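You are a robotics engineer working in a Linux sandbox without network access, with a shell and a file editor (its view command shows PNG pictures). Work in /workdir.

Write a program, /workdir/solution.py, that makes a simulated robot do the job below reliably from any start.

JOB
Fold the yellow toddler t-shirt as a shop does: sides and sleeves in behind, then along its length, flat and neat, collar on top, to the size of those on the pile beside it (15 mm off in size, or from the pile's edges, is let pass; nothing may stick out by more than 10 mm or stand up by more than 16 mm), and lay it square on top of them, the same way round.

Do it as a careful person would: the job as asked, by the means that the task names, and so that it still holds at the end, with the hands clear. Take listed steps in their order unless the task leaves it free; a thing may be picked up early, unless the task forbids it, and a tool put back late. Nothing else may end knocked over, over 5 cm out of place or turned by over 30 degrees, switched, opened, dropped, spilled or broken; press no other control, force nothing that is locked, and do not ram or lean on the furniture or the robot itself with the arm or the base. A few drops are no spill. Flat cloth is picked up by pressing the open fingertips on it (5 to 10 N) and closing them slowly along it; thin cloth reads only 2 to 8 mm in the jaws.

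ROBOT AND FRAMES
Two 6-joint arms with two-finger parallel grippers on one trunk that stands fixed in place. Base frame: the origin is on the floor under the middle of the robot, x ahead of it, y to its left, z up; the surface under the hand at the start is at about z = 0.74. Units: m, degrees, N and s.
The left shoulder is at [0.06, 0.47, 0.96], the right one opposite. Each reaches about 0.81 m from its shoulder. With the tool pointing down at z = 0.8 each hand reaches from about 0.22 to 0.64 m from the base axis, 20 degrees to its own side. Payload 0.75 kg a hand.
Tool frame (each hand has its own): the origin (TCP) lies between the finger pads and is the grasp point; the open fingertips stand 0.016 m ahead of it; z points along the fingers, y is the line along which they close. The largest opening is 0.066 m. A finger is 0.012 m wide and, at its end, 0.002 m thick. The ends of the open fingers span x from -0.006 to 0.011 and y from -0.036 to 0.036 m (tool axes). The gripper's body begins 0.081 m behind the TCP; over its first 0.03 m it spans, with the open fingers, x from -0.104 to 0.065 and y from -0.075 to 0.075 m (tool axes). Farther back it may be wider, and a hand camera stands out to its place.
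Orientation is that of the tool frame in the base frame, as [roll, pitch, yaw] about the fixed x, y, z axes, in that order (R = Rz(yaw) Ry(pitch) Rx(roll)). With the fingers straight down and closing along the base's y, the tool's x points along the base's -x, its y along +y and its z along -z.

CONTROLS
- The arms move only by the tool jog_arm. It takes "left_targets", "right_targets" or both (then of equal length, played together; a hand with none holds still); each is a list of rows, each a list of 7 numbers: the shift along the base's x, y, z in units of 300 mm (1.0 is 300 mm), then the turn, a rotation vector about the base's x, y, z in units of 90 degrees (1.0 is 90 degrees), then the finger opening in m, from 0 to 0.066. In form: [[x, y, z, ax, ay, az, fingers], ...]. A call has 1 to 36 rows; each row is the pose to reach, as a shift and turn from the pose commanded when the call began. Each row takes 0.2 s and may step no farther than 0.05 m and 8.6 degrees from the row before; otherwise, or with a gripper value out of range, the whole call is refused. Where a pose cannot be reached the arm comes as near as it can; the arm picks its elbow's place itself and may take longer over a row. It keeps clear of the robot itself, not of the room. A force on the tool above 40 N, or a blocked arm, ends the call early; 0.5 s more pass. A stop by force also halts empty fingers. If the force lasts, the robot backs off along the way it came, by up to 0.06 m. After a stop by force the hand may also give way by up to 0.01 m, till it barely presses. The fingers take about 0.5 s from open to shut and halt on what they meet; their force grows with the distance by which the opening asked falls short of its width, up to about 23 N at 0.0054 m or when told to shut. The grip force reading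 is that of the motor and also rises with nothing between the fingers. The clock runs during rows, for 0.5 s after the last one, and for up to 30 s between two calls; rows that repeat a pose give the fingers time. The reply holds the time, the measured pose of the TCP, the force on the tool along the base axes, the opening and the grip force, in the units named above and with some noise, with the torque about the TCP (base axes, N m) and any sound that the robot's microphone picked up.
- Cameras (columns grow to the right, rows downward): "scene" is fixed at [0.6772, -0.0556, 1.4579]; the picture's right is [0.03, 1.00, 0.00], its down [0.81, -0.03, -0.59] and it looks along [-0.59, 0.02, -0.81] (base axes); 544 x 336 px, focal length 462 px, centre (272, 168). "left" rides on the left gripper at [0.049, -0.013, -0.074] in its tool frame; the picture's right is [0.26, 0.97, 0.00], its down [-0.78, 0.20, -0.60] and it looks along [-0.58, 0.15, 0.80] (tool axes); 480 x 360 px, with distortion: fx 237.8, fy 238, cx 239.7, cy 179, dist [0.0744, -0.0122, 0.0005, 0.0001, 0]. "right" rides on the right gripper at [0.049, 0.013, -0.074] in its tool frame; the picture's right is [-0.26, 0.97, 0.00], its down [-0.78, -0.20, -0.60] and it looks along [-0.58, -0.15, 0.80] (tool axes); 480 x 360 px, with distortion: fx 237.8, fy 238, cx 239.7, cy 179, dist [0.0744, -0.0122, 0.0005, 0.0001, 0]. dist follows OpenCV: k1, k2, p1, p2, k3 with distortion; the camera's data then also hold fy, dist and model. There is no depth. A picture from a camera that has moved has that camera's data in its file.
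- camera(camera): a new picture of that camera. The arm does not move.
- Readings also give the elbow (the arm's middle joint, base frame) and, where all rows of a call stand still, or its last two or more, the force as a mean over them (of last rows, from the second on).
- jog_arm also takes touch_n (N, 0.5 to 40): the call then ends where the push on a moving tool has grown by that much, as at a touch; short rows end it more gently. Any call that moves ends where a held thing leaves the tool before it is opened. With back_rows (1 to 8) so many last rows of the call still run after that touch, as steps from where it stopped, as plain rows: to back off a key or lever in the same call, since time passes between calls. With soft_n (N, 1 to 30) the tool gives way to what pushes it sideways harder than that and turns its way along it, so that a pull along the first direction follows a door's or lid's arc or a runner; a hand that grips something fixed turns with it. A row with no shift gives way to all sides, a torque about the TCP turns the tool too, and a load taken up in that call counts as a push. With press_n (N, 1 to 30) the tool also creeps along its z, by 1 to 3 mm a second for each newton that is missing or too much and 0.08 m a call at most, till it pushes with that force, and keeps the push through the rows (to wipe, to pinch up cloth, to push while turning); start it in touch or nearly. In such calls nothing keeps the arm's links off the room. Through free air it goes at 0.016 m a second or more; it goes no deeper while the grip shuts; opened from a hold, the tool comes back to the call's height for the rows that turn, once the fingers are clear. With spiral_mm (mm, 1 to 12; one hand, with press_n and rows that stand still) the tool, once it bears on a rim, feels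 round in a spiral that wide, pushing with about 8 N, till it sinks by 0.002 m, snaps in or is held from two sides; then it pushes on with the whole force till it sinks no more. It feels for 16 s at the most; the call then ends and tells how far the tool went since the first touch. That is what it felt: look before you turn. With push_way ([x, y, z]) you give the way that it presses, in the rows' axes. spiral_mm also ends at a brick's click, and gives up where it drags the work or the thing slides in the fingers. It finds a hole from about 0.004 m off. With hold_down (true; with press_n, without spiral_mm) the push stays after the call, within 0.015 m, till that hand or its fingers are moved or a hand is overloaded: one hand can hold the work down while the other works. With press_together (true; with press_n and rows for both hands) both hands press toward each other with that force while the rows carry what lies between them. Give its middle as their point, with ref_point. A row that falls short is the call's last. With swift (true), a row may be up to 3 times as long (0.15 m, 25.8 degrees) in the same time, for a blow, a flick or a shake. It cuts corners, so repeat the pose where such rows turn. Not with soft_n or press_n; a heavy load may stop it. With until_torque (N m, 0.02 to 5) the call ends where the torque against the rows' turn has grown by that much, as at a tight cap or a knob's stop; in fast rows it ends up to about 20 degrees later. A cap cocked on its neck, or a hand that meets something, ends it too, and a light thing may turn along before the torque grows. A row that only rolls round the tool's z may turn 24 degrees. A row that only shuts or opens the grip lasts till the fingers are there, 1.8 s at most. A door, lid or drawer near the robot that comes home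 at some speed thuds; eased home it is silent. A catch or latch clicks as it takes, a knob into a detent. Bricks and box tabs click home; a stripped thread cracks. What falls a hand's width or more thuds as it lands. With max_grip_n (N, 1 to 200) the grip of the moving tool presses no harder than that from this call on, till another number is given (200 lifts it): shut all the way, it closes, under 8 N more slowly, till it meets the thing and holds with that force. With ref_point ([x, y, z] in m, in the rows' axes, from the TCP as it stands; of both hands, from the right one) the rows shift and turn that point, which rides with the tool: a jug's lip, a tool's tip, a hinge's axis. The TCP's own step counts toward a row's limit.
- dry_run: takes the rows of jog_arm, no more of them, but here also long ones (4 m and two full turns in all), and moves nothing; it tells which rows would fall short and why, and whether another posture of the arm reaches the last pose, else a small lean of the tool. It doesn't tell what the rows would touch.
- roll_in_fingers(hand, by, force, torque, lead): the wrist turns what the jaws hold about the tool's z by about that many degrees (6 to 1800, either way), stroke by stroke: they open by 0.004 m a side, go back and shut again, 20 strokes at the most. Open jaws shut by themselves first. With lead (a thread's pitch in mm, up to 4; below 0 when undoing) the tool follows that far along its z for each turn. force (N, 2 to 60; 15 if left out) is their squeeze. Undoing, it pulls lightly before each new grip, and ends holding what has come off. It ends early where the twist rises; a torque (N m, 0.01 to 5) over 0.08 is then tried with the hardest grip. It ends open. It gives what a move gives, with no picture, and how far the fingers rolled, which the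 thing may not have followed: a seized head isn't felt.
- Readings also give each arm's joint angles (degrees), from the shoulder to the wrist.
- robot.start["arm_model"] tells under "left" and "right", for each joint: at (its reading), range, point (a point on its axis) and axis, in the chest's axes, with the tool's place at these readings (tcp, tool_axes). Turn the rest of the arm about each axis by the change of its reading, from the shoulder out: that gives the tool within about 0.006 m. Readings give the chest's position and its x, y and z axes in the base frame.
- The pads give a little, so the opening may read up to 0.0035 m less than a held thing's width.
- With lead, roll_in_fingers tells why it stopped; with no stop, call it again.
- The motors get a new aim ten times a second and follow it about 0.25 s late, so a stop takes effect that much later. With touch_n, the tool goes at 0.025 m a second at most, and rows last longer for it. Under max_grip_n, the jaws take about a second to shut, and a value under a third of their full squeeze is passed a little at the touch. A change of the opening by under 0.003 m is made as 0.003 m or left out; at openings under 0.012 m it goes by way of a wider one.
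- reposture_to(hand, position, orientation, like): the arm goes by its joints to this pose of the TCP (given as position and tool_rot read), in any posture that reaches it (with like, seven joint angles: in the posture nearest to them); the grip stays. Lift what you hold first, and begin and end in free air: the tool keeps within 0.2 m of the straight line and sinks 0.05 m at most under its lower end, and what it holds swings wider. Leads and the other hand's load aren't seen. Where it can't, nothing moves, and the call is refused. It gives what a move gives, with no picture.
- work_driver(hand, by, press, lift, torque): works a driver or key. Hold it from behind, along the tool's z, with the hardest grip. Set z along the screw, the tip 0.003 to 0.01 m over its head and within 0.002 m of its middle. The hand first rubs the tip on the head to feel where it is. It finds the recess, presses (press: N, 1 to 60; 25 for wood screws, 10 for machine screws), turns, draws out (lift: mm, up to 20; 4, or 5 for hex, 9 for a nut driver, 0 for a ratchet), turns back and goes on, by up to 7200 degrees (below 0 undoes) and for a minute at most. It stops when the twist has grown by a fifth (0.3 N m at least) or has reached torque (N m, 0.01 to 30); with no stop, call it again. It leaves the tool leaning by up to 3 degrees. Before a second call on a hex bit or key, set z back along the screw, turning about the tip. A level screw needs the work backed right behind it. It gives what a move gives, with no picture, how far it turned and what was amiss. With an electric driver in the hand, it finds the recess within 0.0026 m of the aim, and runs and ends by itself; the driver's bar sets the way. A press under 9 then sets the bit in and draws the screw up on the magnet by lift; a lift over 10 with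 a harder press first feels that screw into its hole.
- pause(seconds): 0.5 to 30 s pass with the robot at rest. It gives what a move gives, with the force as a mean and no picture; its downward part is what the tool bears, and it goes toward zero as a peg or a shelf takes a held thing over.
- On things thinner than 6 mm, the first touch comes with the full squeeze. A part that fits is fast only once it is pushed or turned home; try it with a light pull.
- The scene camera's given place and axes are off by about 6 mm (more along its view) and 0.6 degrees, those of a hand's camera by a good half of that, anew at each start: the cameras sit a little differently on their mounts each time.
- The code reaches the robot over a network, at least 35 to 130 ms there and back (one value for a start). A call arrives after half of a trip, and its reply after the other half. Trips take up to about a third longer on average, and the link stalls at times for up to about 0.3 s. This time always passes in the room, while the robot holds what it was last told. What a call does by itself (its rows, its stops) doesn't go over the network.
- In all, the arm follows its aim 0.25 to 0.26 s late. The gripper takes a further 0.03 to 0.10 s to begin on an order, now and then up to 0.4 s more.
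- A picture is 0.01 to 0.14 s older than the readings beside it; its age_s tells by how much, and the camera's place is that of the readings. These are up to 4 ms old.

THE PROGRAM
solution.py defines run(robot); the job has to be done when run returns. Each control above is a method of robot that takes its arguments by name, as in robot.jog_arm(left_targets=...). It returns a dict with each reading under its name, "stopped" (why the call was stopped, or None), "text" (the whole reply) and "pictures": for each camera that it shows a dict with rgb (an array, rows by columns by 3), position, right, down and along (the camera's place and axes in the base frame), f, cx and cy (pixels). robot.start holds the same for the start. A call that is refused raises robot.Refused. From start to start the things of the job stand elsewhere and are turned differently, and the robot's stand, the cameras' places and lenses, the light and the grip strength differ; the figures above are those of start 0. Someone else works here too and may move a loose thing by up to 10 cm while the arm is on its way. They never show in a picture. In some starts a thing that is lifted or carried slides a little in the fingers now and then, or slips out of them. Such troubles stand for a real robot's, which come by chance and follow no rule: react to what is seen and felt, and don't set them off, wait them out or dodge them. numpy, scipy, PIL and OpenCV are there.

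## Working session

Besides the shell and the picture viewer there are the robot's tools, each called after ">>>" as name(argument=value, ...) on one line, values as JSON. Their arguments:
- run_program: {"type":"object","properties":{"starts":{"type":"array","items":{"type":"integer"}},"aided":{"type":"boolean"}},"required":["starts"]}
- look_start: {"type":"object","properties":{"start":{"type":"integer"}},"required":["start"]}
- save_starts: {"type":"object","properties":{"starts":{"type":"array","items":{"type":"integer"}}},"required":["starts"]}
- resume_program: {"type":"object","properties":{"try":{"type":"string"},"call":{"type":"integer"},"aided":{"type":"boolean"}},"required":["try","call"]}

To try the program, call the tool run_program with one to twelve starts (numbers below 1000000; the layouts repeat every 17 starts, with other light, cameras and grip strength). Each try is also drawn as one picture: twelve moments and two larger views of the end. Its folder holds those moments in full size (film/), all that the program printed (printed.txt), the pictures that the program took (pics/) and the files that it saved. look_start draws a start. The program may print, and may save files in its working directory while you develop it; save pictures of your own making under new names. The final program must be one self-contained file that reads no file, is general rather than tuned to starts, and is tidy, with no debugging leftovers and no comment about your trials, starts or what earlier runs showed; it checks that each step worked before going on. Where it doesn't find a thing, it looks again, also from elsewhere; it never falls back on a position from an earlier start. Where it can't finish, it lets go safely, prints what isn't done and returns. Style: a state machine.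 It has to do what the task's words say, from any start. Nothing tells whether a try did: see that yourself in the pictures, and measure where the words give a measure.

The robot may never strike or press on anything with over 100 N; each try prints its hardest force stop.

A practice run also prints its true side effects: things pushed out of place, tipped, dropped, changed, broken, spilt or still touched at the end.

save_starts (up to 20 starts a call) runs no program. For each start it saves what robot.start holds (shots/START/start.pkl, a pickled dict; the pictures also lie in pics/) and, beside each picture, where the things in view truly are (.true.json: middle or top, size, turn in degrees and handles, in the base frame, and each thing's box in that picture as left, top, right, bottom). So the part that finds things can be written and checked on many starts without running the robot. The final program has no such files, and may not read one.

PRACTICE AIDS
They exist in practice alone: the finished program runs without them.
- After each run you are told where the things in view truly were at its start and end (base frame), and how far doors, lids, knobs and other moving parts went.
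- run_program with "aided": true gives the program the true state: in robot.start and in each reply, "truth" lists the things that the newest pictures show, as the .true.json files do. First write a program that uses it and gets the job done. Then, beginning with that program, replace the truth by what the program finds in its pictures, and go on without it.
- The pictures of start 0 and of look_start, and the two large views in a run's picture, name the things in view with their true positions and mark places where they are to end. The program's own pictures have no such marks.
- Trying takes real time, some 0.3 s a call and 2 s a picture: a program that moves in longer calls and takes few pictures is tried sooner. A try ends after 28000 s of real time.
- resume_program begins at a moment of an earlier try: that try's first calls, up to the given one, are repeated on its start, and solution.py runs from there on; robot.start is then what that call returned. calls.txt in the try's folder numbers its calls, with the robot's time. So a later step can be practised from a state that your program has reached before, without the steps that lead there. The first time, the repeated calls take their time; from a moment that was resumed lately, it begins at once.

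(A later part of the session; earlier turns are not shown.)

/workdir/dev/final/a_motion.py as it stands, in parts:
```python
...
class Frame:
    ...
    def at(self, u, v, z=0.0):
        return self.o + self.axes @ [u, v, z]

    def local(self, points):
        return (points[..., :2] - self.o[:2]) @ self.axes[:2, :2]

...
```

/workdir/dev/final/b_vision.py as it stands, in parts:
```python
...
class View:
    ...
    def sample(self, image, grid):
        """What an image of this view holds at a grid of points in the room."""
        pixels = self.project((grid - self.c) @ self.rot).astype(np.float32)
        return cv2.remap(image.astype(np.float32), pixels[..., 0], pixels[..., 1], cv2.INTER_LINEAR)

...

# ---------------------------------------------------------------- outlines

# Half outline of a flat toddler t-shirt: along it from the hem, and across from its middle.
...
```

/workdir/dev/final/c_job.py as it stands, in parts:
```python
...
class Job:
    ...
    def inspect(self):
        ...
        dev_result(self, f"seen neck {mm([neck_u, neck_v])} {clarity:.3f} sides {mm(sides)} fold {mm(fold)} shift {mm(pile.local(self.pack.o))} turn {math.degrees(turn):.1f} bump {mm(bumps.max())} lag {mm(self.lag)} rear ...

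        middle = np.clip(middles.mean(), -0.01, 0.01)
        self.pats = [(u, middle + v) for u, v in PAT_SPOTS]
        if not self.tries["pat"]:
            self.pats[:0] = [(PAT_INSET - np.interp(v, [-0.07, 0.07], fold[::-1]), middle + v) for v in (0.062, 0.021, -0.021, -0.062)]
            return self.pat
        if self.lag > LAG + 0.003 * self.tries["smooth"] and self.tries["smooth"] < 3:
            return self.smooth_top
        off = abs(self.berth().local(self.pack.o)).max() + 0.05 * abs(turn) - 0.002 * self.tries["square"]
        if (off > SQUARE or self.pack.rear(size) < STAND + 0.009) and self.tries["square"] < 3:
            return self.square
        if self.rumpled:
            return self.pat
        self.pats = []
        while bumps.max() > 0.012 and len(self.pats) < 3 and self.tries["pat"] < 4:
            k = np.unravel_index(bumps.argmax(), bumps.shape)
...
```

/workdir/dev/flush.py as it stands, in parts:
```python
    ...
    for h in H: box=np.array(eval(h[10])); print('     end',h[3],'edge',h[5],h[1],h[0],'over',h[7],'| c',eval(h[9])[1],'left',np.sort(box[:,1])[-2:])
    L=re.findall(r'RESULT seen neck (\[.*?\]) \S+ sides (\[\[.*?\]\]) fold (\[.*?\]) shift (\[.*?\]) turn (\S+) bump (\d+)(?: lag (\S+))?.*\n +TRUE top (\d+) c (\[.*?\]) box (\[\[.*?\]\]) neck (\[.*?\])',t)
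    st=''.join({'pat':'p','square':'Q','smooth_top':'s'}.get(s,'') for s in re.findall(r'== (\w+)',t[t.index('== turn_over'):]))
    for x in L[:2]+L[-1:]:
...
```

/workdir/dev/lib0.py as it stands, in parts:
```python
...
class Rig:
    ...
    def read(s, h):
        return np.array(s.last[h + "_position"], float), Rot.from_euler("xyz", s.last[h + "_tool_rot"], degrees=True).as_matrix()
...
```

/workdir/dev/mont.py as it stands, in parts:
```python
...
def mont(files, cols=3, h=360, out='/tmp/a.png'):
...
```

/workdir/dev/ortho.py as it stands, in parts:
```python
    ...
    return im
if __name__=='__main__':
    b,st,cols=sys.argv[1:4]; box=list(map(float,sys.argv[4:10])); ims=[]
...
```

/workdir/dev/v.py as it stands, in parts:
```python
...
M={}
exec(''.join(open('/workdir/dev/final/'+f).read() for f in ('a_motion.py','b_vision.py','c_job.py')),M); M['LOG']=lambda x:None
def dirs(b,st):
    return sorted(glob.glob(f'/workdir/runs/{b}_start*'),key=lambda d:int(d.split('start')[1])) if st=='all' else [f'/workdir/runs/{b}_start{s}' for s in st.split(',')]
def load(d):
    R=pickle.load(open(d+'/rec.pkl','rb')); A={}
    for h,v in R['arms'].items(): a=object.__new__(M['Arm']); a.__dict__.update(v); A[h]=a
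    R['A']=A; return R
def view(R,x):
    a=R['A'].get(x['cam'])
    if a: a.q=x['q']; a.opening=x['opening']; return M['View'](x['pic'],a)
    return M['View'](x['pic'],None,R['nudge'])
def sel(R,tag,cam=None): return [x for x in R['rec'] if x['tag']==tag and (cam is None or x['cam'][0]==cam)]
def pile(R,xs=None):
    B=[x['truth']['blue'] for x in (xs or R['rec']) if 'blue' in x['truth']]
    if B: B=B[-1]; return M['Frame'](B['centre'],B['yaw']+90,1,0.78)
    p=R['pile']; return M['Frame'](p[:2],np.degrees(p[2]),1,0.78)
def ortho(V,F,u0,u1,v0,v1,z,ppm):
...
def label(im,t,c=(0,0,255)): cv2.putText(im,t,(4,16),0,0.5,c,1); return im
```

View /tmp/a.png

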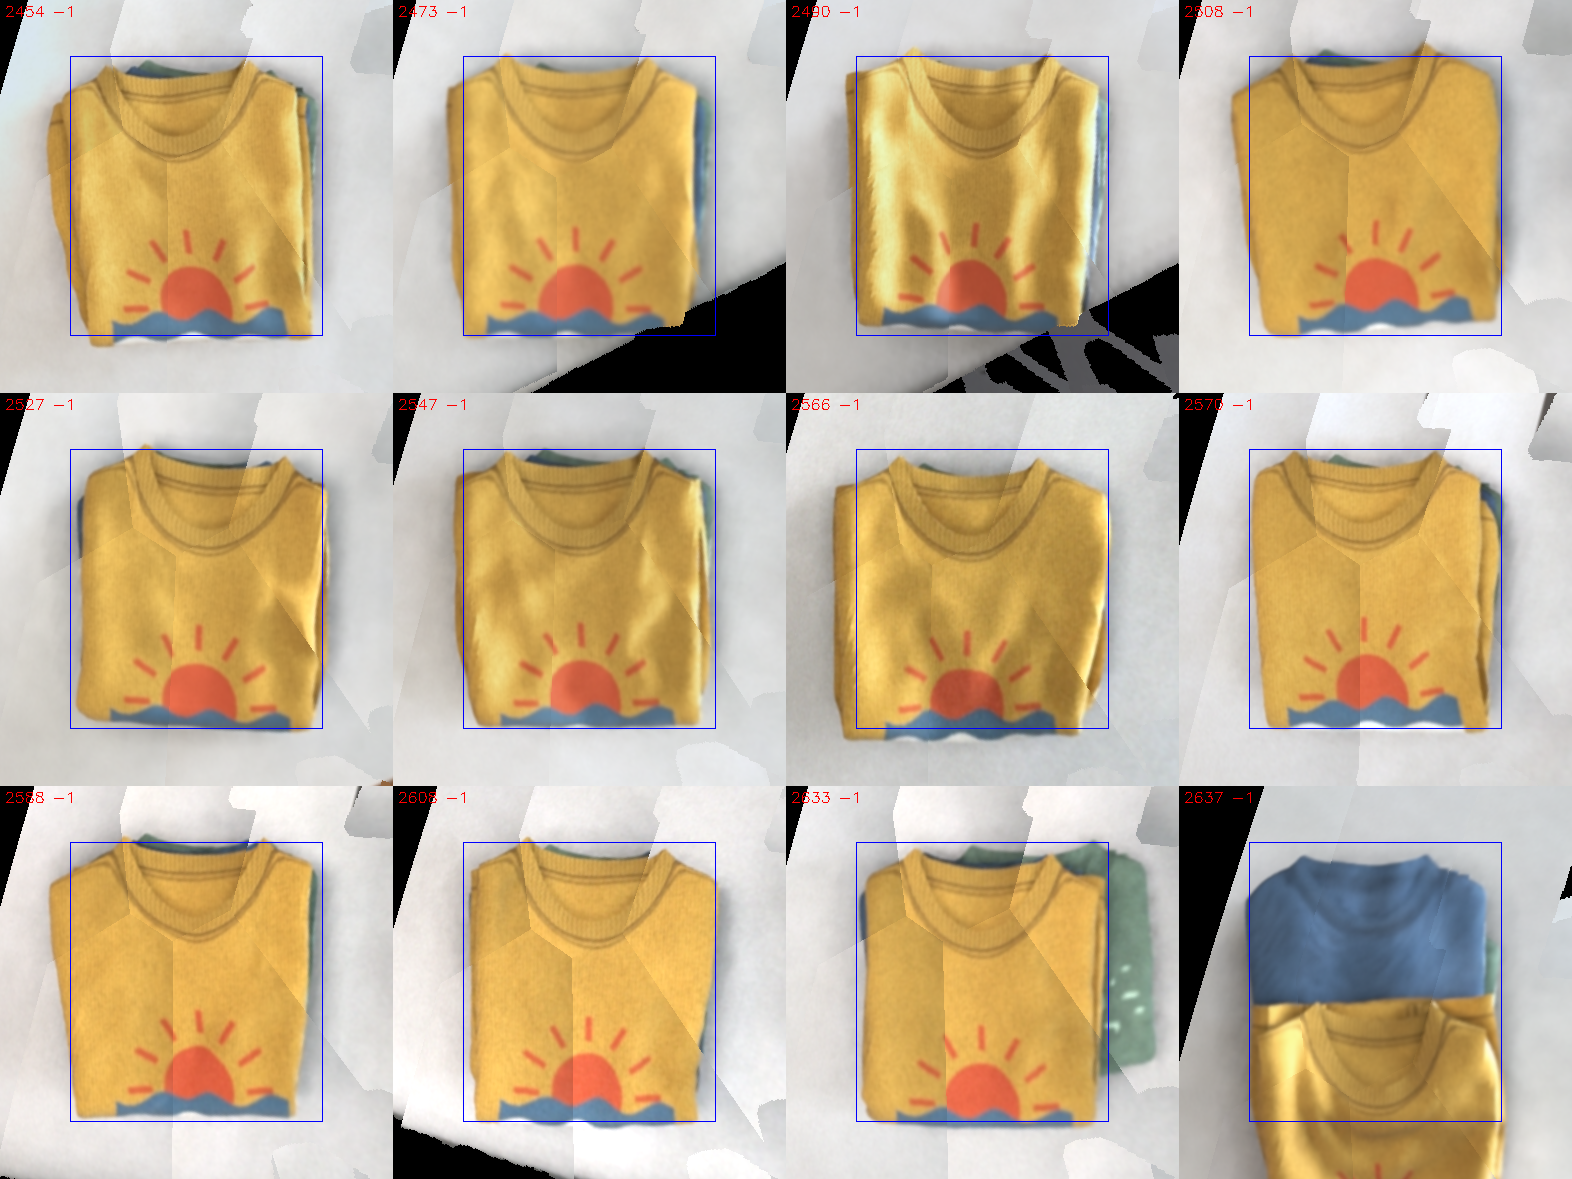

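```bash
cd /workdir/dev; cat > skew.py <<'E'
import glob,re,sys,numpy as np
rows=[]
for b in sys.argv[1:]:
  for d in sorted(glob.glob(f'/workdir/runs/{b}_*')):
    if not glob.glob(d+'/log.txt'): continue
    t=open(d+'/log.txt').read(); n=int(d.split('start')[1])
    try:
        i=t.index('== turn_over'); pre,post=t[:i],t[i:]
        u=int(re.findall(r'LIFTED .* u (\S+) scoop',pre)[-1])
        sl=re.findall(r'SLID (\[.*?\]) (\S+) top \d+ c (\[.*?\]) box (\[\[.*?\]\])',pre)[-1]; b0=np.array(eval(sl[3]))[:,:2]
        yaw=float(re.findall(r'true \[.*?\] (\S+)',pre)[-1]); px=float(re.findall(r'true \[\s*(\S+)',pre)[-1])
        x=re.search(r'RESULT seen neck (\[.*?\]) \S+ sides (\[\[.*?\]\]) fold (\[.*?\]) shift (\[.*?\]) turn (\S+).*\n +TRUE top (\d+) c (\[.*?\]) box (\[\[.*?\]\]) neck (\[.*?\])',post)
        box=np.array(eval(x[8]))[:,:2]
        def sk(b):
            L=b[np.argsort(b[:,1])[2:]]; R=b[np.argsort(b[:,1])[:2]]; Fd=b[np.argsort(b[:,0])[:2]]
            L=L[np.argsort(L[:,0])]; R=R[np.argsort(R[:,0])]; Fd=Fd[np.argsort(Fd[:,1])]
            return L[1,1]-L[0,1],R[1,1]-R[0,1],Fd[0,0]-Fd[1,0]
        ends=[int(e) for e in re.findall(r'RESULT held lean \S+ end (\S+)',post)] or [0]
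        o=float(re.findall(r'LIFTED (\S+) (\S+)',pre)[-1][1])*1000
        rows.append([n%17,yaw,px*1000,u,float(sl[1]),eval(sl[2])[0],eval(sl[2])[1],o,*sk(b0),ends[0]-ends[-1],float(x[5]),*sk(box),eval(x[7])[0]]); print(b,n,np.round(rows[-1],1).tolist())
    except Exception as e: print(b,n,'--',repr(e)[:50])
A=np.array(rows); names='L yaw px u slturn c_u c_v thick preL preR preF pull turn skL skR skF cu'.split()
print(dict(zip(names,A.mean(0).round(1).tolist()))); print(dict(zip(names,A.std(0).round(1).tolist())))
for k in (12,13,14,15,16): print(names[k],{names[j]:round(float(np.corrcoef(A[:,j],A[:,k])[0,1]),2) for j in range(1,12)})
E
python3 skew.py 020 021 023 024 025
```

```text
020 2048 [8.0, -28.0, 298.0, 2.0, 1.9, -6.0, 5.0, 7.4, 4.0, -3.0, 0.0, 0.0, -3.6, 6.0, -15.0, 3.0, 1.0]
020 2068 [11.0, -28.0, 480.0, 2.0, 1.9, -15.0, -2.0, 8.0, 9.0, 1.0, -3.0, 0.0, 2.6, 17.0, -5.0, 28.0, -9.0]
020 2080 [6.0, -17.0, 516.0, -10.0, 2.3, -9.0, 2.0, 6.7, 1.0, 1.0, 2.0, 0.0, 2.8, 6.0, 9.0, 3.0, -15.0]
020 2105 [14.0, -1.0, 518.0, 2.0, -0.2, -10.0, 1.0, 7.6, -1.0, 7.0, -3.0, 0.0, 0.7, 1.0, 11.0, 8.0, -10.0]
020 2113 [5.0, -6.0, 434.0, 2.0, 1.2, -14.0, -1.0, 7.7, 8.0, -3.0, 4.0, 0.0, 3.4, 21.0, -11.0, 29.0, -12.0]
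020 2126 [1.0, 17.0, 450.0, 2.0, 0.3, -10.0, 1.0, 7.3, 1.0, 2.0, -2.0, 0.0, -5.8, -9.0, -21.0, -6.0, -5.0]
020 2144 [2.0, -19.0, 399.0, 2.0, 0.8, -15.0, 2.0, 7.3, 2.0, 13.0, 3.0, 0.0, -2.4, 4.0, -16.0, 4.0, -8.0]
020 2167 [8.0, -28.0, 298.0, 2.0, 1.2, -3.0, 5.0, 7.9, 6.0, 4.0, 4.0, 0.0, 6.6, 15.0, 13.0, 16.0, -7.0]
020 2185 [9.0, -10.0, 484.0, 2.0, 1.3, -17.0, -1.0, 6.0, 11.0, -4.0, -2.0, 0.0, -1.9, 8.0, -6.0, 0.0, -12.0]
020 2205 [12.0, -27.0, 379.0, 2.0, 1.2, -5.0, -8.0, 8.0, 5.0, -1.0, -17.0, 0.0, 1.8, 9.0, -2.0, 14.0, -7.0]
020 2221 [11.0, -28.0, 480.0, 2.0, 0.1, -8.0, 0.0, 7.6, 2.0, -16.0, -11.0, 0.0, 1.6, 14.0, -1.0, 21.0, -8.0]
020 2242 [15.0, 19.0, 518.0, 2.0, -1.5, -13.0, -1.0, 8.3, -10.0, 6.0, -7.0, 0.0, 4.0, 13.0, 5.0, 26.0, -18.0]
021 2250 [6.0, -17.0, 516.0, 2.0, 0.8, -14.0, -4.0, 5.9, 1.0, 0.0, -6.0, 0.0, 5.0, 22.0, 17.0, 32.0, -16.0]
021 2267 [6.0, -17.0, 516.0, 2.0, 2.9, -10.0, -3.0, 7.5, 6.0, 3.0, 11.0, 0.0, 1.9, 10.0, 12.0, 9.0, -18.0]
021 2286 [8.0, -28.0, 298.0, 2.0, -0.2, -3.0, 9.0, 7.6, -4.0, -1.0, -3.0, 0.0, 4.7, 13.0, 1.0, 15.0, -3.0]
021 2303 [8.0, -28.0, 298.0, 2.0, -0.3, -4.0, 5.0, 6.2, -7.0, -2.0, -4.0, 0.0, -0.3, 11.0, 2.0, 11.0, -4.0]
021 2323 [11.0, -28.0, 480.0, 2.0, 1.9, -12.0, 3.0, 7.8, 12.0, 9.0, 6.0, 0.0, -0.7, 2.0, -3.0, 12.0, -7.0]
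021 2343 [14.0, -1.0, 518.0, 2.0, -0.1, -14.0, -4.0, 7.5, -1.0, -5.0, -7.0, 0.0, 2.6, 14.0, 2.0, 13.0, -8.0]
021 2358 [12.0, -27.0, 379.0, 2.0, 0.1, -14.0, -2.0, 7.7, -3.0, -6.0, 4.0, 0.0, -1.1, 7.0, -11.0, 1.0, -9.0]
021 2372 [9.0, -10.0, 484.0, 2.0, -0.4, -7.0, 2.0, 7.1, 1.0, 0.0, -8.0, 0.0, 2.1, 18.0, -2.0, 19.0, -6.0]
021 2395 [15.0, 18.0, 518.0, 2.0, -2.0, -18.0, -5.0, 7.4, -8.0, -1.0, 2.0, 0.0, -2.6, 7.0, -28.0, 19.0, -11.0]
021 2404 [7.0, 17.0, 337.0, 2.0, -1.0, -5.0, 1.0, 7.5, -7.0, -10.0, -14.0, 0.0, 2.6, 19.0, 7.0, 18.0, -7.0]
021 2414 [0.0, -4.0, 438.0, 2.0, 0.5, -15.0, -1.0, 7.2, 0.0, 2.0, -1.0, 0.0, -3.8, -8.0, -6.0, -9.0, -6.0]
021 2447 [16.0, -10.0, 413.0, 2.0, 1.4, -12.0, 2.0, 7.3, 7.0, -6.0, 3.0, 0.0, -2.3, 15.0, -26.0, 2.0, -2.0]
023 2303 [8.0, -28.0, 298.0, 2.0, -0.3, -4.0, 5.0, 7.1, -7.0, -2.0, -4.0, 29.0, 4.5, 15.0, 12.0, 18.0, -8.0]
024 2454 [6.0, -17.0, 516.0, 2.0, 1.2, -17.0, -7.0, 7.2, -1.0, -3.0, 1.0, 13.0, 3.5, 21.0, 13.0, 23.0, -20.0]
024 2473 [8.0, -28.0, 298.0, 2.0, 0.5, -6.0, 7.0, 7.0, -2.0, -5.0, -3.0, 9.0, 4.6, 13.0, 1.0, 12.0, -5.0]
024 2490 [8.0, -28.0, 298.0, 2.0, 2.0, -7.0, 9.0, 7.2, 5.0, -5.0, 0.0, 0.0, -3.2, 9.0, 0.0, 10.0, -5.0]
024 2508 [9.0, -10.0, 484.0, 2.0, 2.7, -16.0, -2.0, 7.3, 8.0, 0.0, 4.0, 17.0, 4.8, 23.0, 4.0, 21.0, -10.0]
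024 2527 [11.0, -28.0, 480.0, 2.0, 0.2, -10.0, 2.0, 8.1, 0.0, -2.0, -11.0, 0.0, -1.8, -4.0, -5.0, 4.0, -8.0]
024 2547 [14.0, -1.0, 518.0, 2.0, -0.1, -14.0, -7.0, 7.7, 3.0, -5.0, 2.0, 0.0, -0.0, 14.0, -8.0, 7.0, -13.0]
024 2566 [16.0, -10.0, 413.0, 2.0, 0.7, -12.0, 0.0, 7.2, -6.0, 7.0, -5.0, 24.0, 6.3, 10.0, 0.0, 23.0, -17.0]
024 2570 [3.0, 20.0, 500.0, 2.0, -0.8, -13.0, -4.0, 7.9, -5.0, -9.0, -9.0, 0.0, 7.8, 30.0, 15.0, 64.0, -15.0]
024 2588 [4.0, 11.0, 375.0, 2.0, -0.0, -10.0, 3.0, 7.0, 5.0, -1.0, 5.0, 12.0, 2.9, 21.0, 1.0, 13.0, -11.0]
024 2608 [7.0, 17.0, 337.0, 2.0, -0.6, -10.0, -2.0, 6.9, -1.0, -8.0, -10.0, 0.0, -1.8, 4.0, -7.0, 5.0, -6.0]
024 2633 [15.0, 6.0, 510.0, 2.0, 0.7, -17.0, -2.0, 7.1, -1.0, 3.0, -1.0, 0.0, -5.1, -12.0, -21.0, 3.0, -8.0]
024 2637 [2.0, -19.0, 399.0, 2.0, 1.2, -12.0, 1.0, 7.7, 0.0, -3.0, -5.0, 9.0, 3.3, 14.0, -1.0, 17.0, -9.0]
025 2654 [2.0, -19.0, 399.0, 2.0, 1.9, -14.0, 1.0, 5.6, 7.0, 3.0, 2.0, 24.0, 2.8, 7.0, -8.0, 6.0, -9.0]
025 2675 [6.0, -17.0, 516.0, -10.0, 0.1, -16.0, -4.0, 5.5, -2.0, -2.0, -8.0, 41.0, 8.6, 34.0, 23.0, 30.0, -23.0]
025 2694 [8.0, -28.0, 298.0, 2.0, 2.4, -7.0, 4.0, 7.4, 11.0, 8.0, 8.0, 22.0, 3.9, 14.0, 3.0, 11.0, -4.0]
025 2714 [11.0, -28.0, 480.0, 2.0, -0.4, -9.0, 1.0, 8.0, 2.0, 0.0, -2.0, 3.0, -0.6, 1.0, -7.0, 9.0, -5.0]
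025 2734 [14.0, -1.0, 518.0, 2.0, 0.1, -9.0, 0.0, 7.4, -1.0, -9.0, -4.0, 9.0, 2.0, 38.0, -11.0, 17.0, -8.0]
025 2752 [15.0, 19.0, 518.0, 2.0, -1.1, -15.0, 1.0, 7.4, -5.0, -3.0, -3.0, 0.0, -3.3, 4.0, -4.0, 9.0, -6.0]
025 2770 [16.0, -10.0, 413.0, 2.0, 0.8, -12.0, -3.0, 6.7, 1.0, -6.0, -9.0, 28.0, 3.6, 20.0, 3.0, 14.0, -14.0]
025 2774 [3.0, 20.0, 500.0, 2.0, 0.9, -10.0, 1.0, 5.7, 8.0, -5.0, -6.0, 12.0, -2.8, 0.0, -21.0, -4.0, 3.0]
025 2795 [7.0, 17.0, 337.0, 2.0, -0.7, -5.0, -2.0, 7.5, 0.0, -1.0, -3.0, 0.0, 1.4, 10.0, -4.0, 21.0, -11.0]
025 2805 [0.0, -4.0, 438.0, 2.0, -0.8, -10.0, 2.0, 8.2, -1.0, -1.0, -6.0, 19.0, 1.3, 14.0, -8.0, 13.0, -10.0]
025 2832 [10.0, -22.0, 456.0, 2.0, 2.0, -17.0, -4.0, 6.6, 5.0, 4.0, -1.0, 16.0, 4.4, 33.0, 4.0, 21.0, -10.0]
025 2851 [12.0, -27.0, 379.0, 2.0, 0.9, -13.0, 1.0, 6.5, 5.0, 3.0, 2.0, 12.0, 0.8, 15.0, -3.0, 10.0, -9.0]
{'L': 8.8, 'yaw': -10.3, 'px': 431.2, 'u': 1.5, 'slturn': 0.6, 'c_u': -11.0, 'c_v': 0.1, 'thick': 7.2, 'preL': 1.3, 'preR': -1.1, 'preF': -2.3, 'pull': 6.1, 'turn': 1.3, 'skL': 11.9, 'skR': -2.1, 'skF': 13.6, 'cu': -9.1}
{'L': 4.5, 'yaw': 16.9, 'px': 79.5, 'u': 2.4, 'slturn': 1.1, 'c_u': 4.1, 'c_v': 3.8, 'thick': 0.7, 'preL': 5.3, 'preR': 5.3, 'preF': 5.7, 'pull': 10.0, 'turn': 3.4, 'skL': 10.3, 'skR': 11.0, 'skF': 11.8, 'cu': 5.0}
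turn {'yaw': -0.2, 'px': -0.05, 'u': -0.27, 'slturn': 0.06, 'c_u': 0.11, 'c_v': -0.11, 'thick': -0.04, 'preL': -0.11, 'preR': 0.0, 'preF': -0.13, 'pull': 0.49}
skL {'yaw': -0.08, 'px': 0.04, 'u': -0.16, 'slturn': 0.03, 'c_u': -0.04, 'c_v': -0.2, 'thick': -0.12, 'preL': -0.02, 'preR': -0.29, 'preF': -0.09, 'pull': 0.4}
skR {'yaw': -0.24, 'px': -0.0, 'u': -0.34, 'slturn': 0.09, 'c_u': 0.17, 'c_v': -0.05, 'thick': -0.1, 'preL': -0.16, 'preR': 0.03, 'preF': -0.15, 'pull': 0.3}
skF {'yaw': 0.08, 'px': 0.15, 'u': -0.05, 'slturn': -0.19, 'c_u': -0.07, 'c_v': -0.28, 'thick': 0.15, 'preL': -0.24, 'preR': -0.16, 'preF': -0.25, 'pull': 0.16}
cu {'yaw': -0.1, 'px': -0.47, 'u': 0.4, 'slturn': 0.03, 'c_u': 0.45, 'c_v': 0.56, 'thick': 0.07, 'preL': 0.22, 'preR': -0.11, 'preF': -0.01, 'pull': -0.3}
```

```bash
cd /workdir/dev; cat > crease.py <<'E'
from v import *
ims=[]
for spec in sys.argv[1:]:
    b,s=spec.split(':'); R=load(dirs(b,s)[0]); xs=sel(R,'inspect')[-5:]; F=pile(R,xs); V=[view(R,x) for x in xs]
    print(spec,[ (F.local(w.c)*1000).round().tolist()+[round((w.c[2]-.78)*1000)] for w in V])
    for w in V: ims.append(label(ortho([w],F,-.11,.11,-.125,.125,0.012,1200),s))
mont(ims,5,264)
E
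python3 crease.py 025:2675 025:2734 024:2454 024:2570
```

```text
025:2675 [[37.0, -54.0, 295], [1.0, -2.0, 295], [60.0, 26.0, 295], [0.0, 69.0, 294], [51.0, 97.0, 295]]
025:2734 [[35.0, -62.0, 286], [3.0, -10.0, 285], [62.0, 19.0, 286], [1.0, 58.0, 287], [53.0, 87.0, 287]]
024:2454 [[35.0, -59.0, 291], [-1.0, -6.0, 291], [61.0, 19.0, 292], [-1.0, 63.0, 288], [49.0, 93.0, 291]]
024:2570 [[36.0, -67.0, 285], [1.0, -20.0, 285], [61.0, 12.0, 283], [1.0, 52.0, 282], [52.0, 83.0, 281]]
```

View /tmp/a.png

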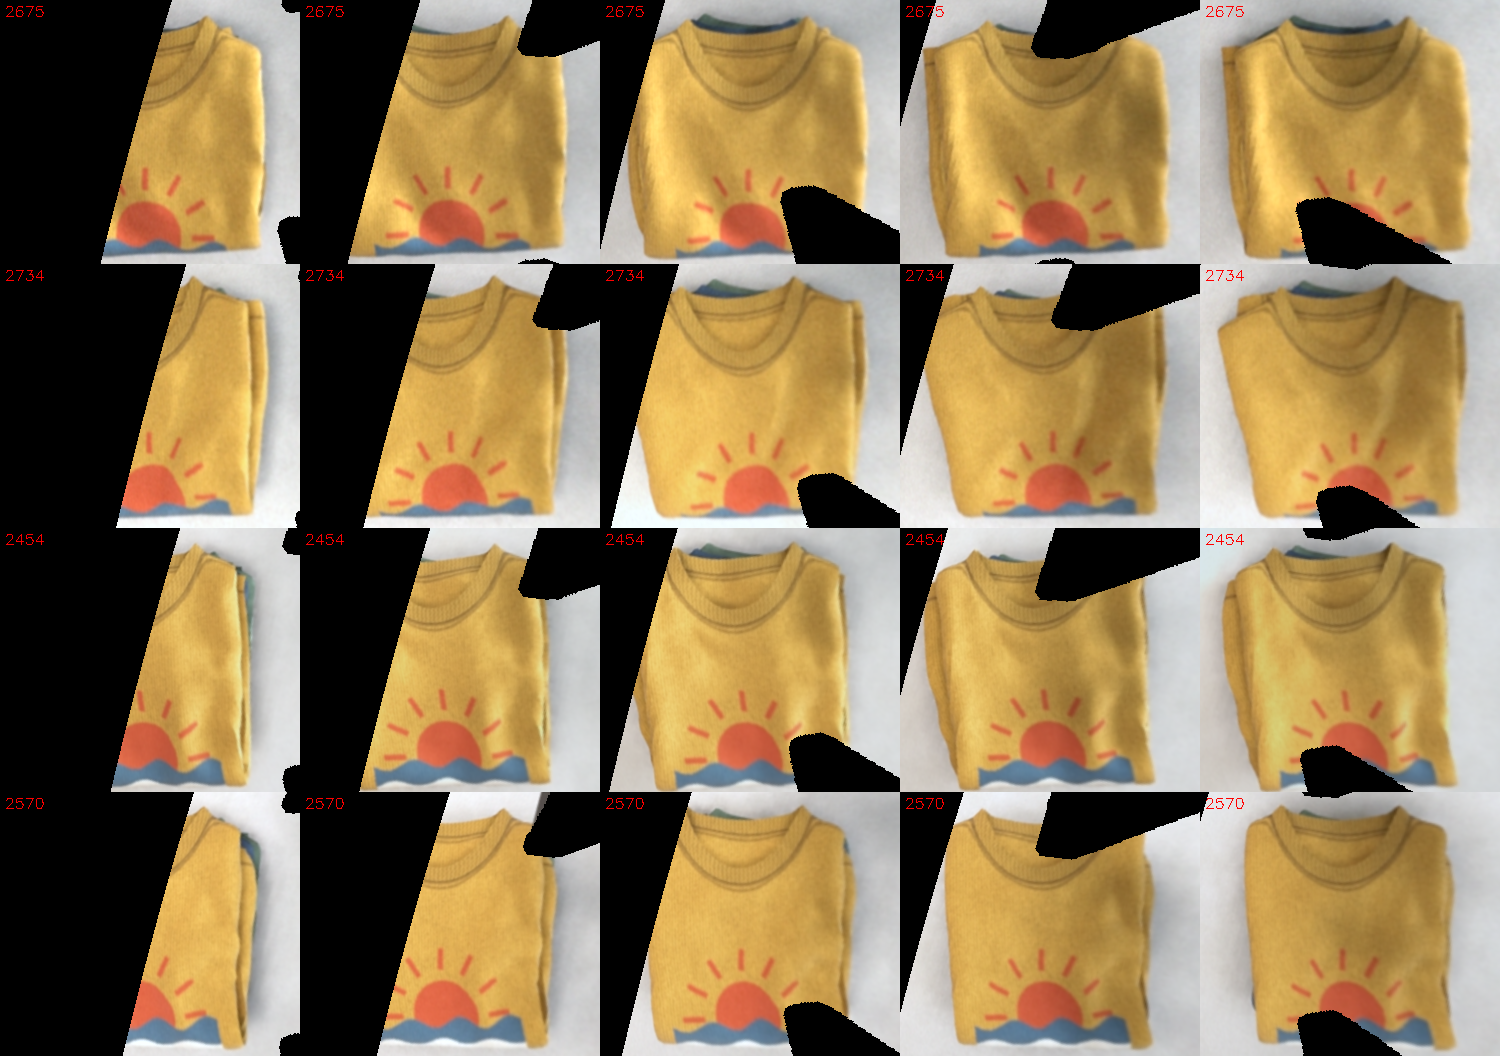

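```bash
cd /workdir/dev; cat > crease2.py <<'E'
from v import *
import scipy.ndimage as ndi
def ledge(view,pile,sign):
    us,vs=np.arange(0.005,0.0601,0.001),np.arange(0.055,0.13,0.0005)
    grid=pile.grid(us,sign*vs,0.012)
    cloth=view.sample(ndi.binary_closing(view.yellowish,iterations=2),grid)>0.5
    tone=np.log(view.sample(view.rgb[...,0]+view.rgb[...,1],grid)+0.05)
    dark=(ndi.grey_closing(tone,(1,15))-tone)*ndi.binary_erosion(cloth,np.ones((1,5)))
    rim=cloth.sum(1); best=[]
    for slope in np.arange(-0.3,0.31,0.03):
        cols=np.arange(len(vs))[None]+np.round(slope*2*(np.arange(len(us))-len(us)/2))[:,None].astype(int)
        prof=np.take_along_axis(np.minimum(dark,0.15),np.clip(cols,0,len(vs)-1),1).mean(0)
        prof[:max(int(np.median(rim))-44,0)]=0
        j=prof.argmax(); best.append((prof[j],np.quantile(rim-cols[:,j],0.7)*0.5,j,slope))
    return (*max(best),cloth,dark,grid)
if __name__=='__main__':
  ims=[]; rnd=int(sys.argv[1])
  for d in sum((dirs(b,'all') for b in sys.argv[2:]),[]):
    R=load(d); xs=sel(R,'inspect'); G=[xs[i:i+5] for i in range(0,len(xs),5)]; xs=G[rnd]; F=pile(R,xs); row=[]
    for w,sign in ((view(R,xs[4]),1),(view(R,xs[0]),-1)):
        s,p,j,slope,cloth,dark,grid=ledge(w,F,sign)
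        g=F.grid(np.arange(-0.02,0.09,0.0005),sign*np.arange(0.055,0.13,0.0005),0.012)
        im=np.clip(w.sample(w.rgb,g)*215,0,255).astype(np.uint8)[...,::-1].copy()
        for k in (0,55): cv2.circle(im,(int(j+slope*2*(k-28)),50+2*k),2,(0,0,255),-1)
        im=im[::-1,::-sign].copy(); cv2.putText(im,f'{s*100:.1f} {p:.0f}',(4 if sign>0 else 70,214),0,0.5,(255,0,0),1); row.append(im)
    ims.append(label(np.hstack(row),d[-4:]))
  mont(ims,5,220)
E
python3 crease2.py -1 024 025
```

```text
(no output)
```

View /tmp/a.png

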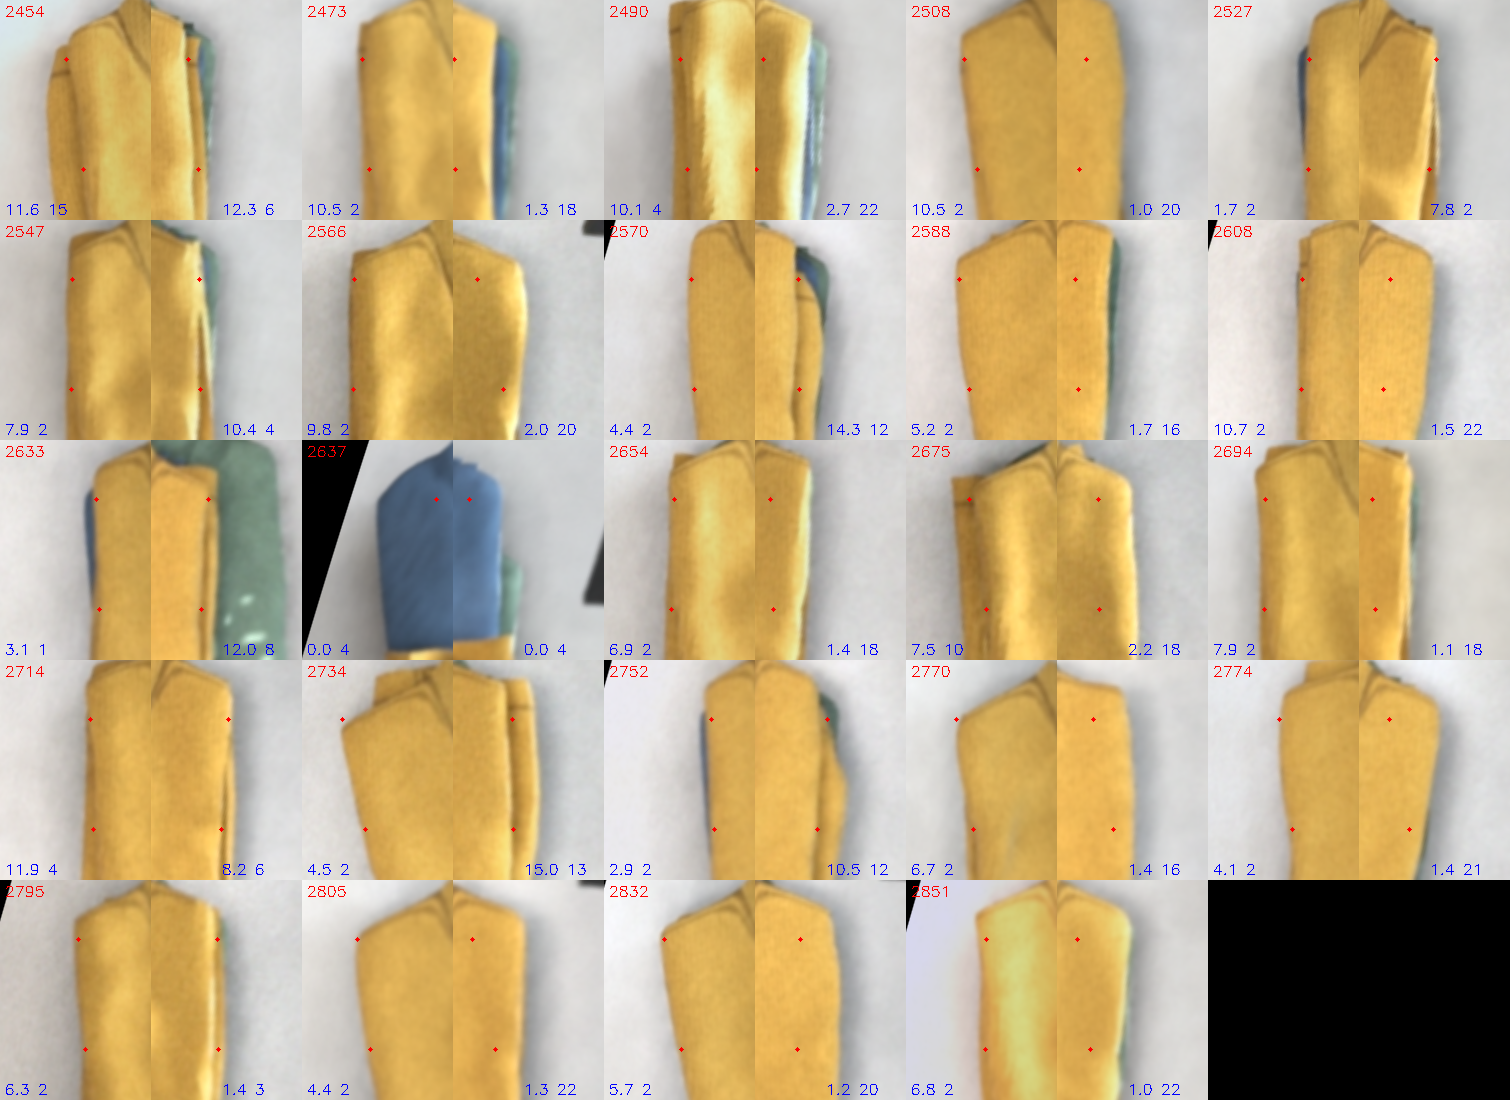

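```bash
cd /workdir/dev/final; cp c_job.py /tmp/c_job_025.py; cp b_vision.py /tmp/b_025.py; python3 - <<'E'
b=open('b_vision.py').read()
new='''def ledge(view, pile, sign):
    """How far the shirt's lower half shows beside its upper half on one side (the sign of v), told by the crease between."""
    cell = 0.0005
    us, vs = np.arange(0.005, 0.06, 0.001), np.arange(0.055, 0.13, cell)
    grid = pile.grid(us, sign * vs, 0.012)
    cloth = view.sample(ndi.binary_closing(view.yellowish, iterations=2), grid) > 0.5
    tone = np.log(view.sample(view.rgb[..., :2].sum(2), grid) + 0.05)
    dark = np.minimum(ndi.grey_closing(tone, (1, 15)) - tone, 0.15) * ndi.binary_erosion(cloth, np.ones((1, 15)))
    rim, found = cloth.sum(1), [(0.045, 0.0)]
    for slope in np.arange(-0.3, 0.31, 0.03):
        lines = np.arange(len(vs)) + np.round(slope * (us - us.mean()) / cell).astype(int)[:, None]
        widths = np.quantile(rim[:, None] - lines, 0.7, axis=0) * cell
        scores = np.take_along_axis(dark, np.clip(lines, 0, len(vs) - 1), 1).mean(0) * (widths < 0.028)
        found.append((scores.max(), widths[scores.argmax()]))
    return max(found)[1]


# ---------------------------------------------------------------- outlines
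'''
b=b.replace("# ---------------------------------------------------------------- outlines\n",new)
open('b_vision.py','w').write(b)
E
cd /workdir/dev; cat > ledges.py <<'E'
from v import *
for d in sum((dirs(b,'all') for b in sys.argv[1:]),[]):
    if not os.path.exists(d+'/rec.pkl'): continue
    R=load(d); t=open(d+'/log.txt').read(); xs=sel(R,'inspect'); out=[]
    if not xs: continue
    st=[s for s in re.findall(r'== (\w+)',t[t.index('== turn_over'):]) if s in('pat','square','smooth_top')]+['']*3
    lag=re.findall(r' lag (\S+)',t)+['']*9
    for k in range(0,len(xs),5):
        F=pile(R,xs[:k+5]); l,r=M['ledge'](view(R,xs[k+4]),F,1),M['ledge'](view(R,xs[k]),F,-1)
        out.append(f"{l*1000:.0f}/{r*1000:.0f}({lag[k//5]}) {dict(pat='p',square='Q',smooth_top='S').get(st[k//5],'')}")
    print(d[-4:],' '.join(out))
E
python3 ledges.py 021 024 025
```

```text
2250 0/0(9) p 0/5(9) S 5/0(3) Q 9/0(2) Q 10/0(-3) Q 12/0(-7) S 10/0(0) Q 10/0(-3) p 8/0(-2) 
2267 0/5(-2) p 0/5(0) Q 7/0(-7) S 0/8(-2) Q 7/0(-9) S 0/9(-3) Q 5/0(-10) S 0/9(-2) Q 6/0(-11) Q 15/0(-18) 
2286 0/5(-1) p 0/0(-2) Q 0/0(-7) S 0/0(-7) S 0/7(-6) Q 0/0(-11) S 0/8(-6) Q 0/0(-16) Q 6/0(-18) p 5/0(-16) 
2303 0/0(5) p 0/0(4) S 0/0(1) Q 0/0(-8) S 0/0(-4) Q 0/0(-11) S 0/0(-6) Q 0/0(-14) Q 8/0(-29) p 8/0(-24) Q 7/0(-23) 
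2323 0/0(1) p 0/0(0) Q 0/0(-3) p 0/0(-2) 
2343 0/7(2) p 0/8(1) Q 0/7(-3) p 0/6(-1) Q 5/6(-4) S 4/7(-2) p 0/6(-2) 
2358 0/12(4) p 0/10(-2) 
2372 0/5(5) p 0/0(4) Q 0/0(-4) S 0/0(-3) Q 0/0(-6) S 0/0(-4) Q 0/0(-12) S 0/0(-6) Q 0/0(-16) Q 0/0(-17) 
2395 0/18(15) p 0/15(14) S 0/10(6) Q 0/14(12) S 0/7(6) p 0/6(8) S 0/0(7) 
2404 8/0(3) p 7/0(1) Q 10/0(-7) S 8/0(-5) Q 10/0(-7) S 8/0(-5) Q 9/0(-8) p 7/0(-3) p 7/0(-3) 
2414 0/0(0) p 0/0(0) Q 5/0(-1) p 0/0(0) 
2447 0/12(3) p 0/12(1) Q 0/9(-5) S 5/9(-3) Q 5/7(-22) S 0/8(-16) S 0/0(-9) Q 0/10(-12) Q 7/6(-24) Q 7/0(-28) 
2454 10/10(6) p 13/7(3) Q 16/7(1) p 14/6(0) 
2473 0/0(3) p 0/0(1) Q 4/0(-5) p 0/0(-3) 
2490 0/6(20) p 0/0(13) S 6/0(10) S 10/0(-15) Q 8/0(-12) p 4/0(-6) 
2508 0/0(8) p 0/0(7) S 0/0(4) 
2527 0/5(1) p 0/0(-4) 
2547 0/8(10) p 0/6(4) S 0/6(4) Q 0/6(2) p 0/5(2) 
2566 0/0(10) p 0/0(10) S 0/0(6) Q 4/0(3) p 5/0(4) p 0/0(5) Q 0/0(2) p 0/0(2) 
2570 0/14(15) p 0/14(16) S 0/11(8) S 0/10(6) Q 0/12(6) p 0/12(7) 
2588 0/6(-1) p 0/5(-1) Q 0/0(-12) Q 0/0(-14) p 0/0(-10) 
2608 0/0(7) p 0/0(3) Q 5/0(1) p 5/0(-1) 
2633 0/11(8) p 0/7(-2) Q 0/10(4) p 0/8(0) 
2637 0/7(11) p 0/0(4) S 0/0(2) Q 0/0() 
2654 0/0(0) p 0/0(-2) Q 0/0(-5) p 0/0(-3) 
2675 9/0(0) p 0/0(0) Q 10/0(-2) Q 9/0(-2) p 10/0(-4) p 10/0(-4) 
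2694 0/0(3) p 0/0(2) Q 0/0(2) p 0/0(2) 
2714 0/8(3) p 5/5(-2) 
2734 0/15(8) p 0/15(8) S 0/13(5) 
2752 0/13(7) p 0/14(12) S 0/12(5) 
2770 0/0(3) p 0/0(2) Q 0/0(3) p 0/0(3) 
2774 0/0(-3) p 0/0(-4) Q 0/0(-3) p 0/0(-5) 
2795 0/6(7) p 0/0(5) S 0/0(2) 
2805 0/0(-1) p 0/0(-2) p 0/0(-2) 
2832 0/0(7) p 0/0(6) S 0/0(4) Q 0/0(2) p 0/0(2) 
2851 0/0(3) p 0/0(2) 
```

```bash
cd /workdir/dev; cat > preledge.py <<'E'
from v import *
ims=[]; rows=[]
for d in sum((dirs(b,'all') for b in sys.argv[1:]),[]):
    R=load(d); t=open(d+'/log.txt').read(); xs=sel(R,'check_slide')[-4:]; ys=sel(R,'inspect')
    P=pile(R,xs); Y=xs[-1]['truth']['yellow']; c=P.local(np.array(Y['centre'])); F=M['Frame'](P.at(c[0]+.012,c[1]),P.yaw,1,.74)
    V=[view(R,x) for x in xs]; a,b=M['ledge'](V[0],F,1),M['ledge'](V[2],F,-1)
    P=pile(R,ys[:10]); l,r=M['ledge'](view(R,ys[9]),P,1),M['ledge'](view(R,ys[5]),P,-1); lag=int(re.findall(r' lag (\S+)',t)[1])
    rows.append((int(d[-4:])%17,a*1e3,b*1e3,(r-l)*1e3,lag))
    im=np.hstack([ortho([V[0]],F,-.11,.11,0,.115,0.012,1100),ortho([V[2]],F,-.11,.11,-.115,0,0.012,1100)])
    ims.append(label(im,f'{d[-4:]} L{int(d[-4:])%17} {a*1e3:.0f}/{b*1e3:.0f} > {l*1e3:.0f}/{r*1e3:.0f} ({lag})'))
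A=np.array(rows); print(np.corrcoef(A.T).round(2))
mont(ims,6,ims[0].shape[0])
E
python3 preledge.py 024 025
```

```text
[[ 1.   -0.18  0.02  0.28  0.21]
 [-0.18  1.    0.17 -0.39  0.01]
 [ 0.02  0.17  1.   -0.16 -0.08]
 [ 0.28 -0.39 -0.16  1.    0.47]
 [ 0.21  0.01 -0.08  0.47  1.  ]]
```

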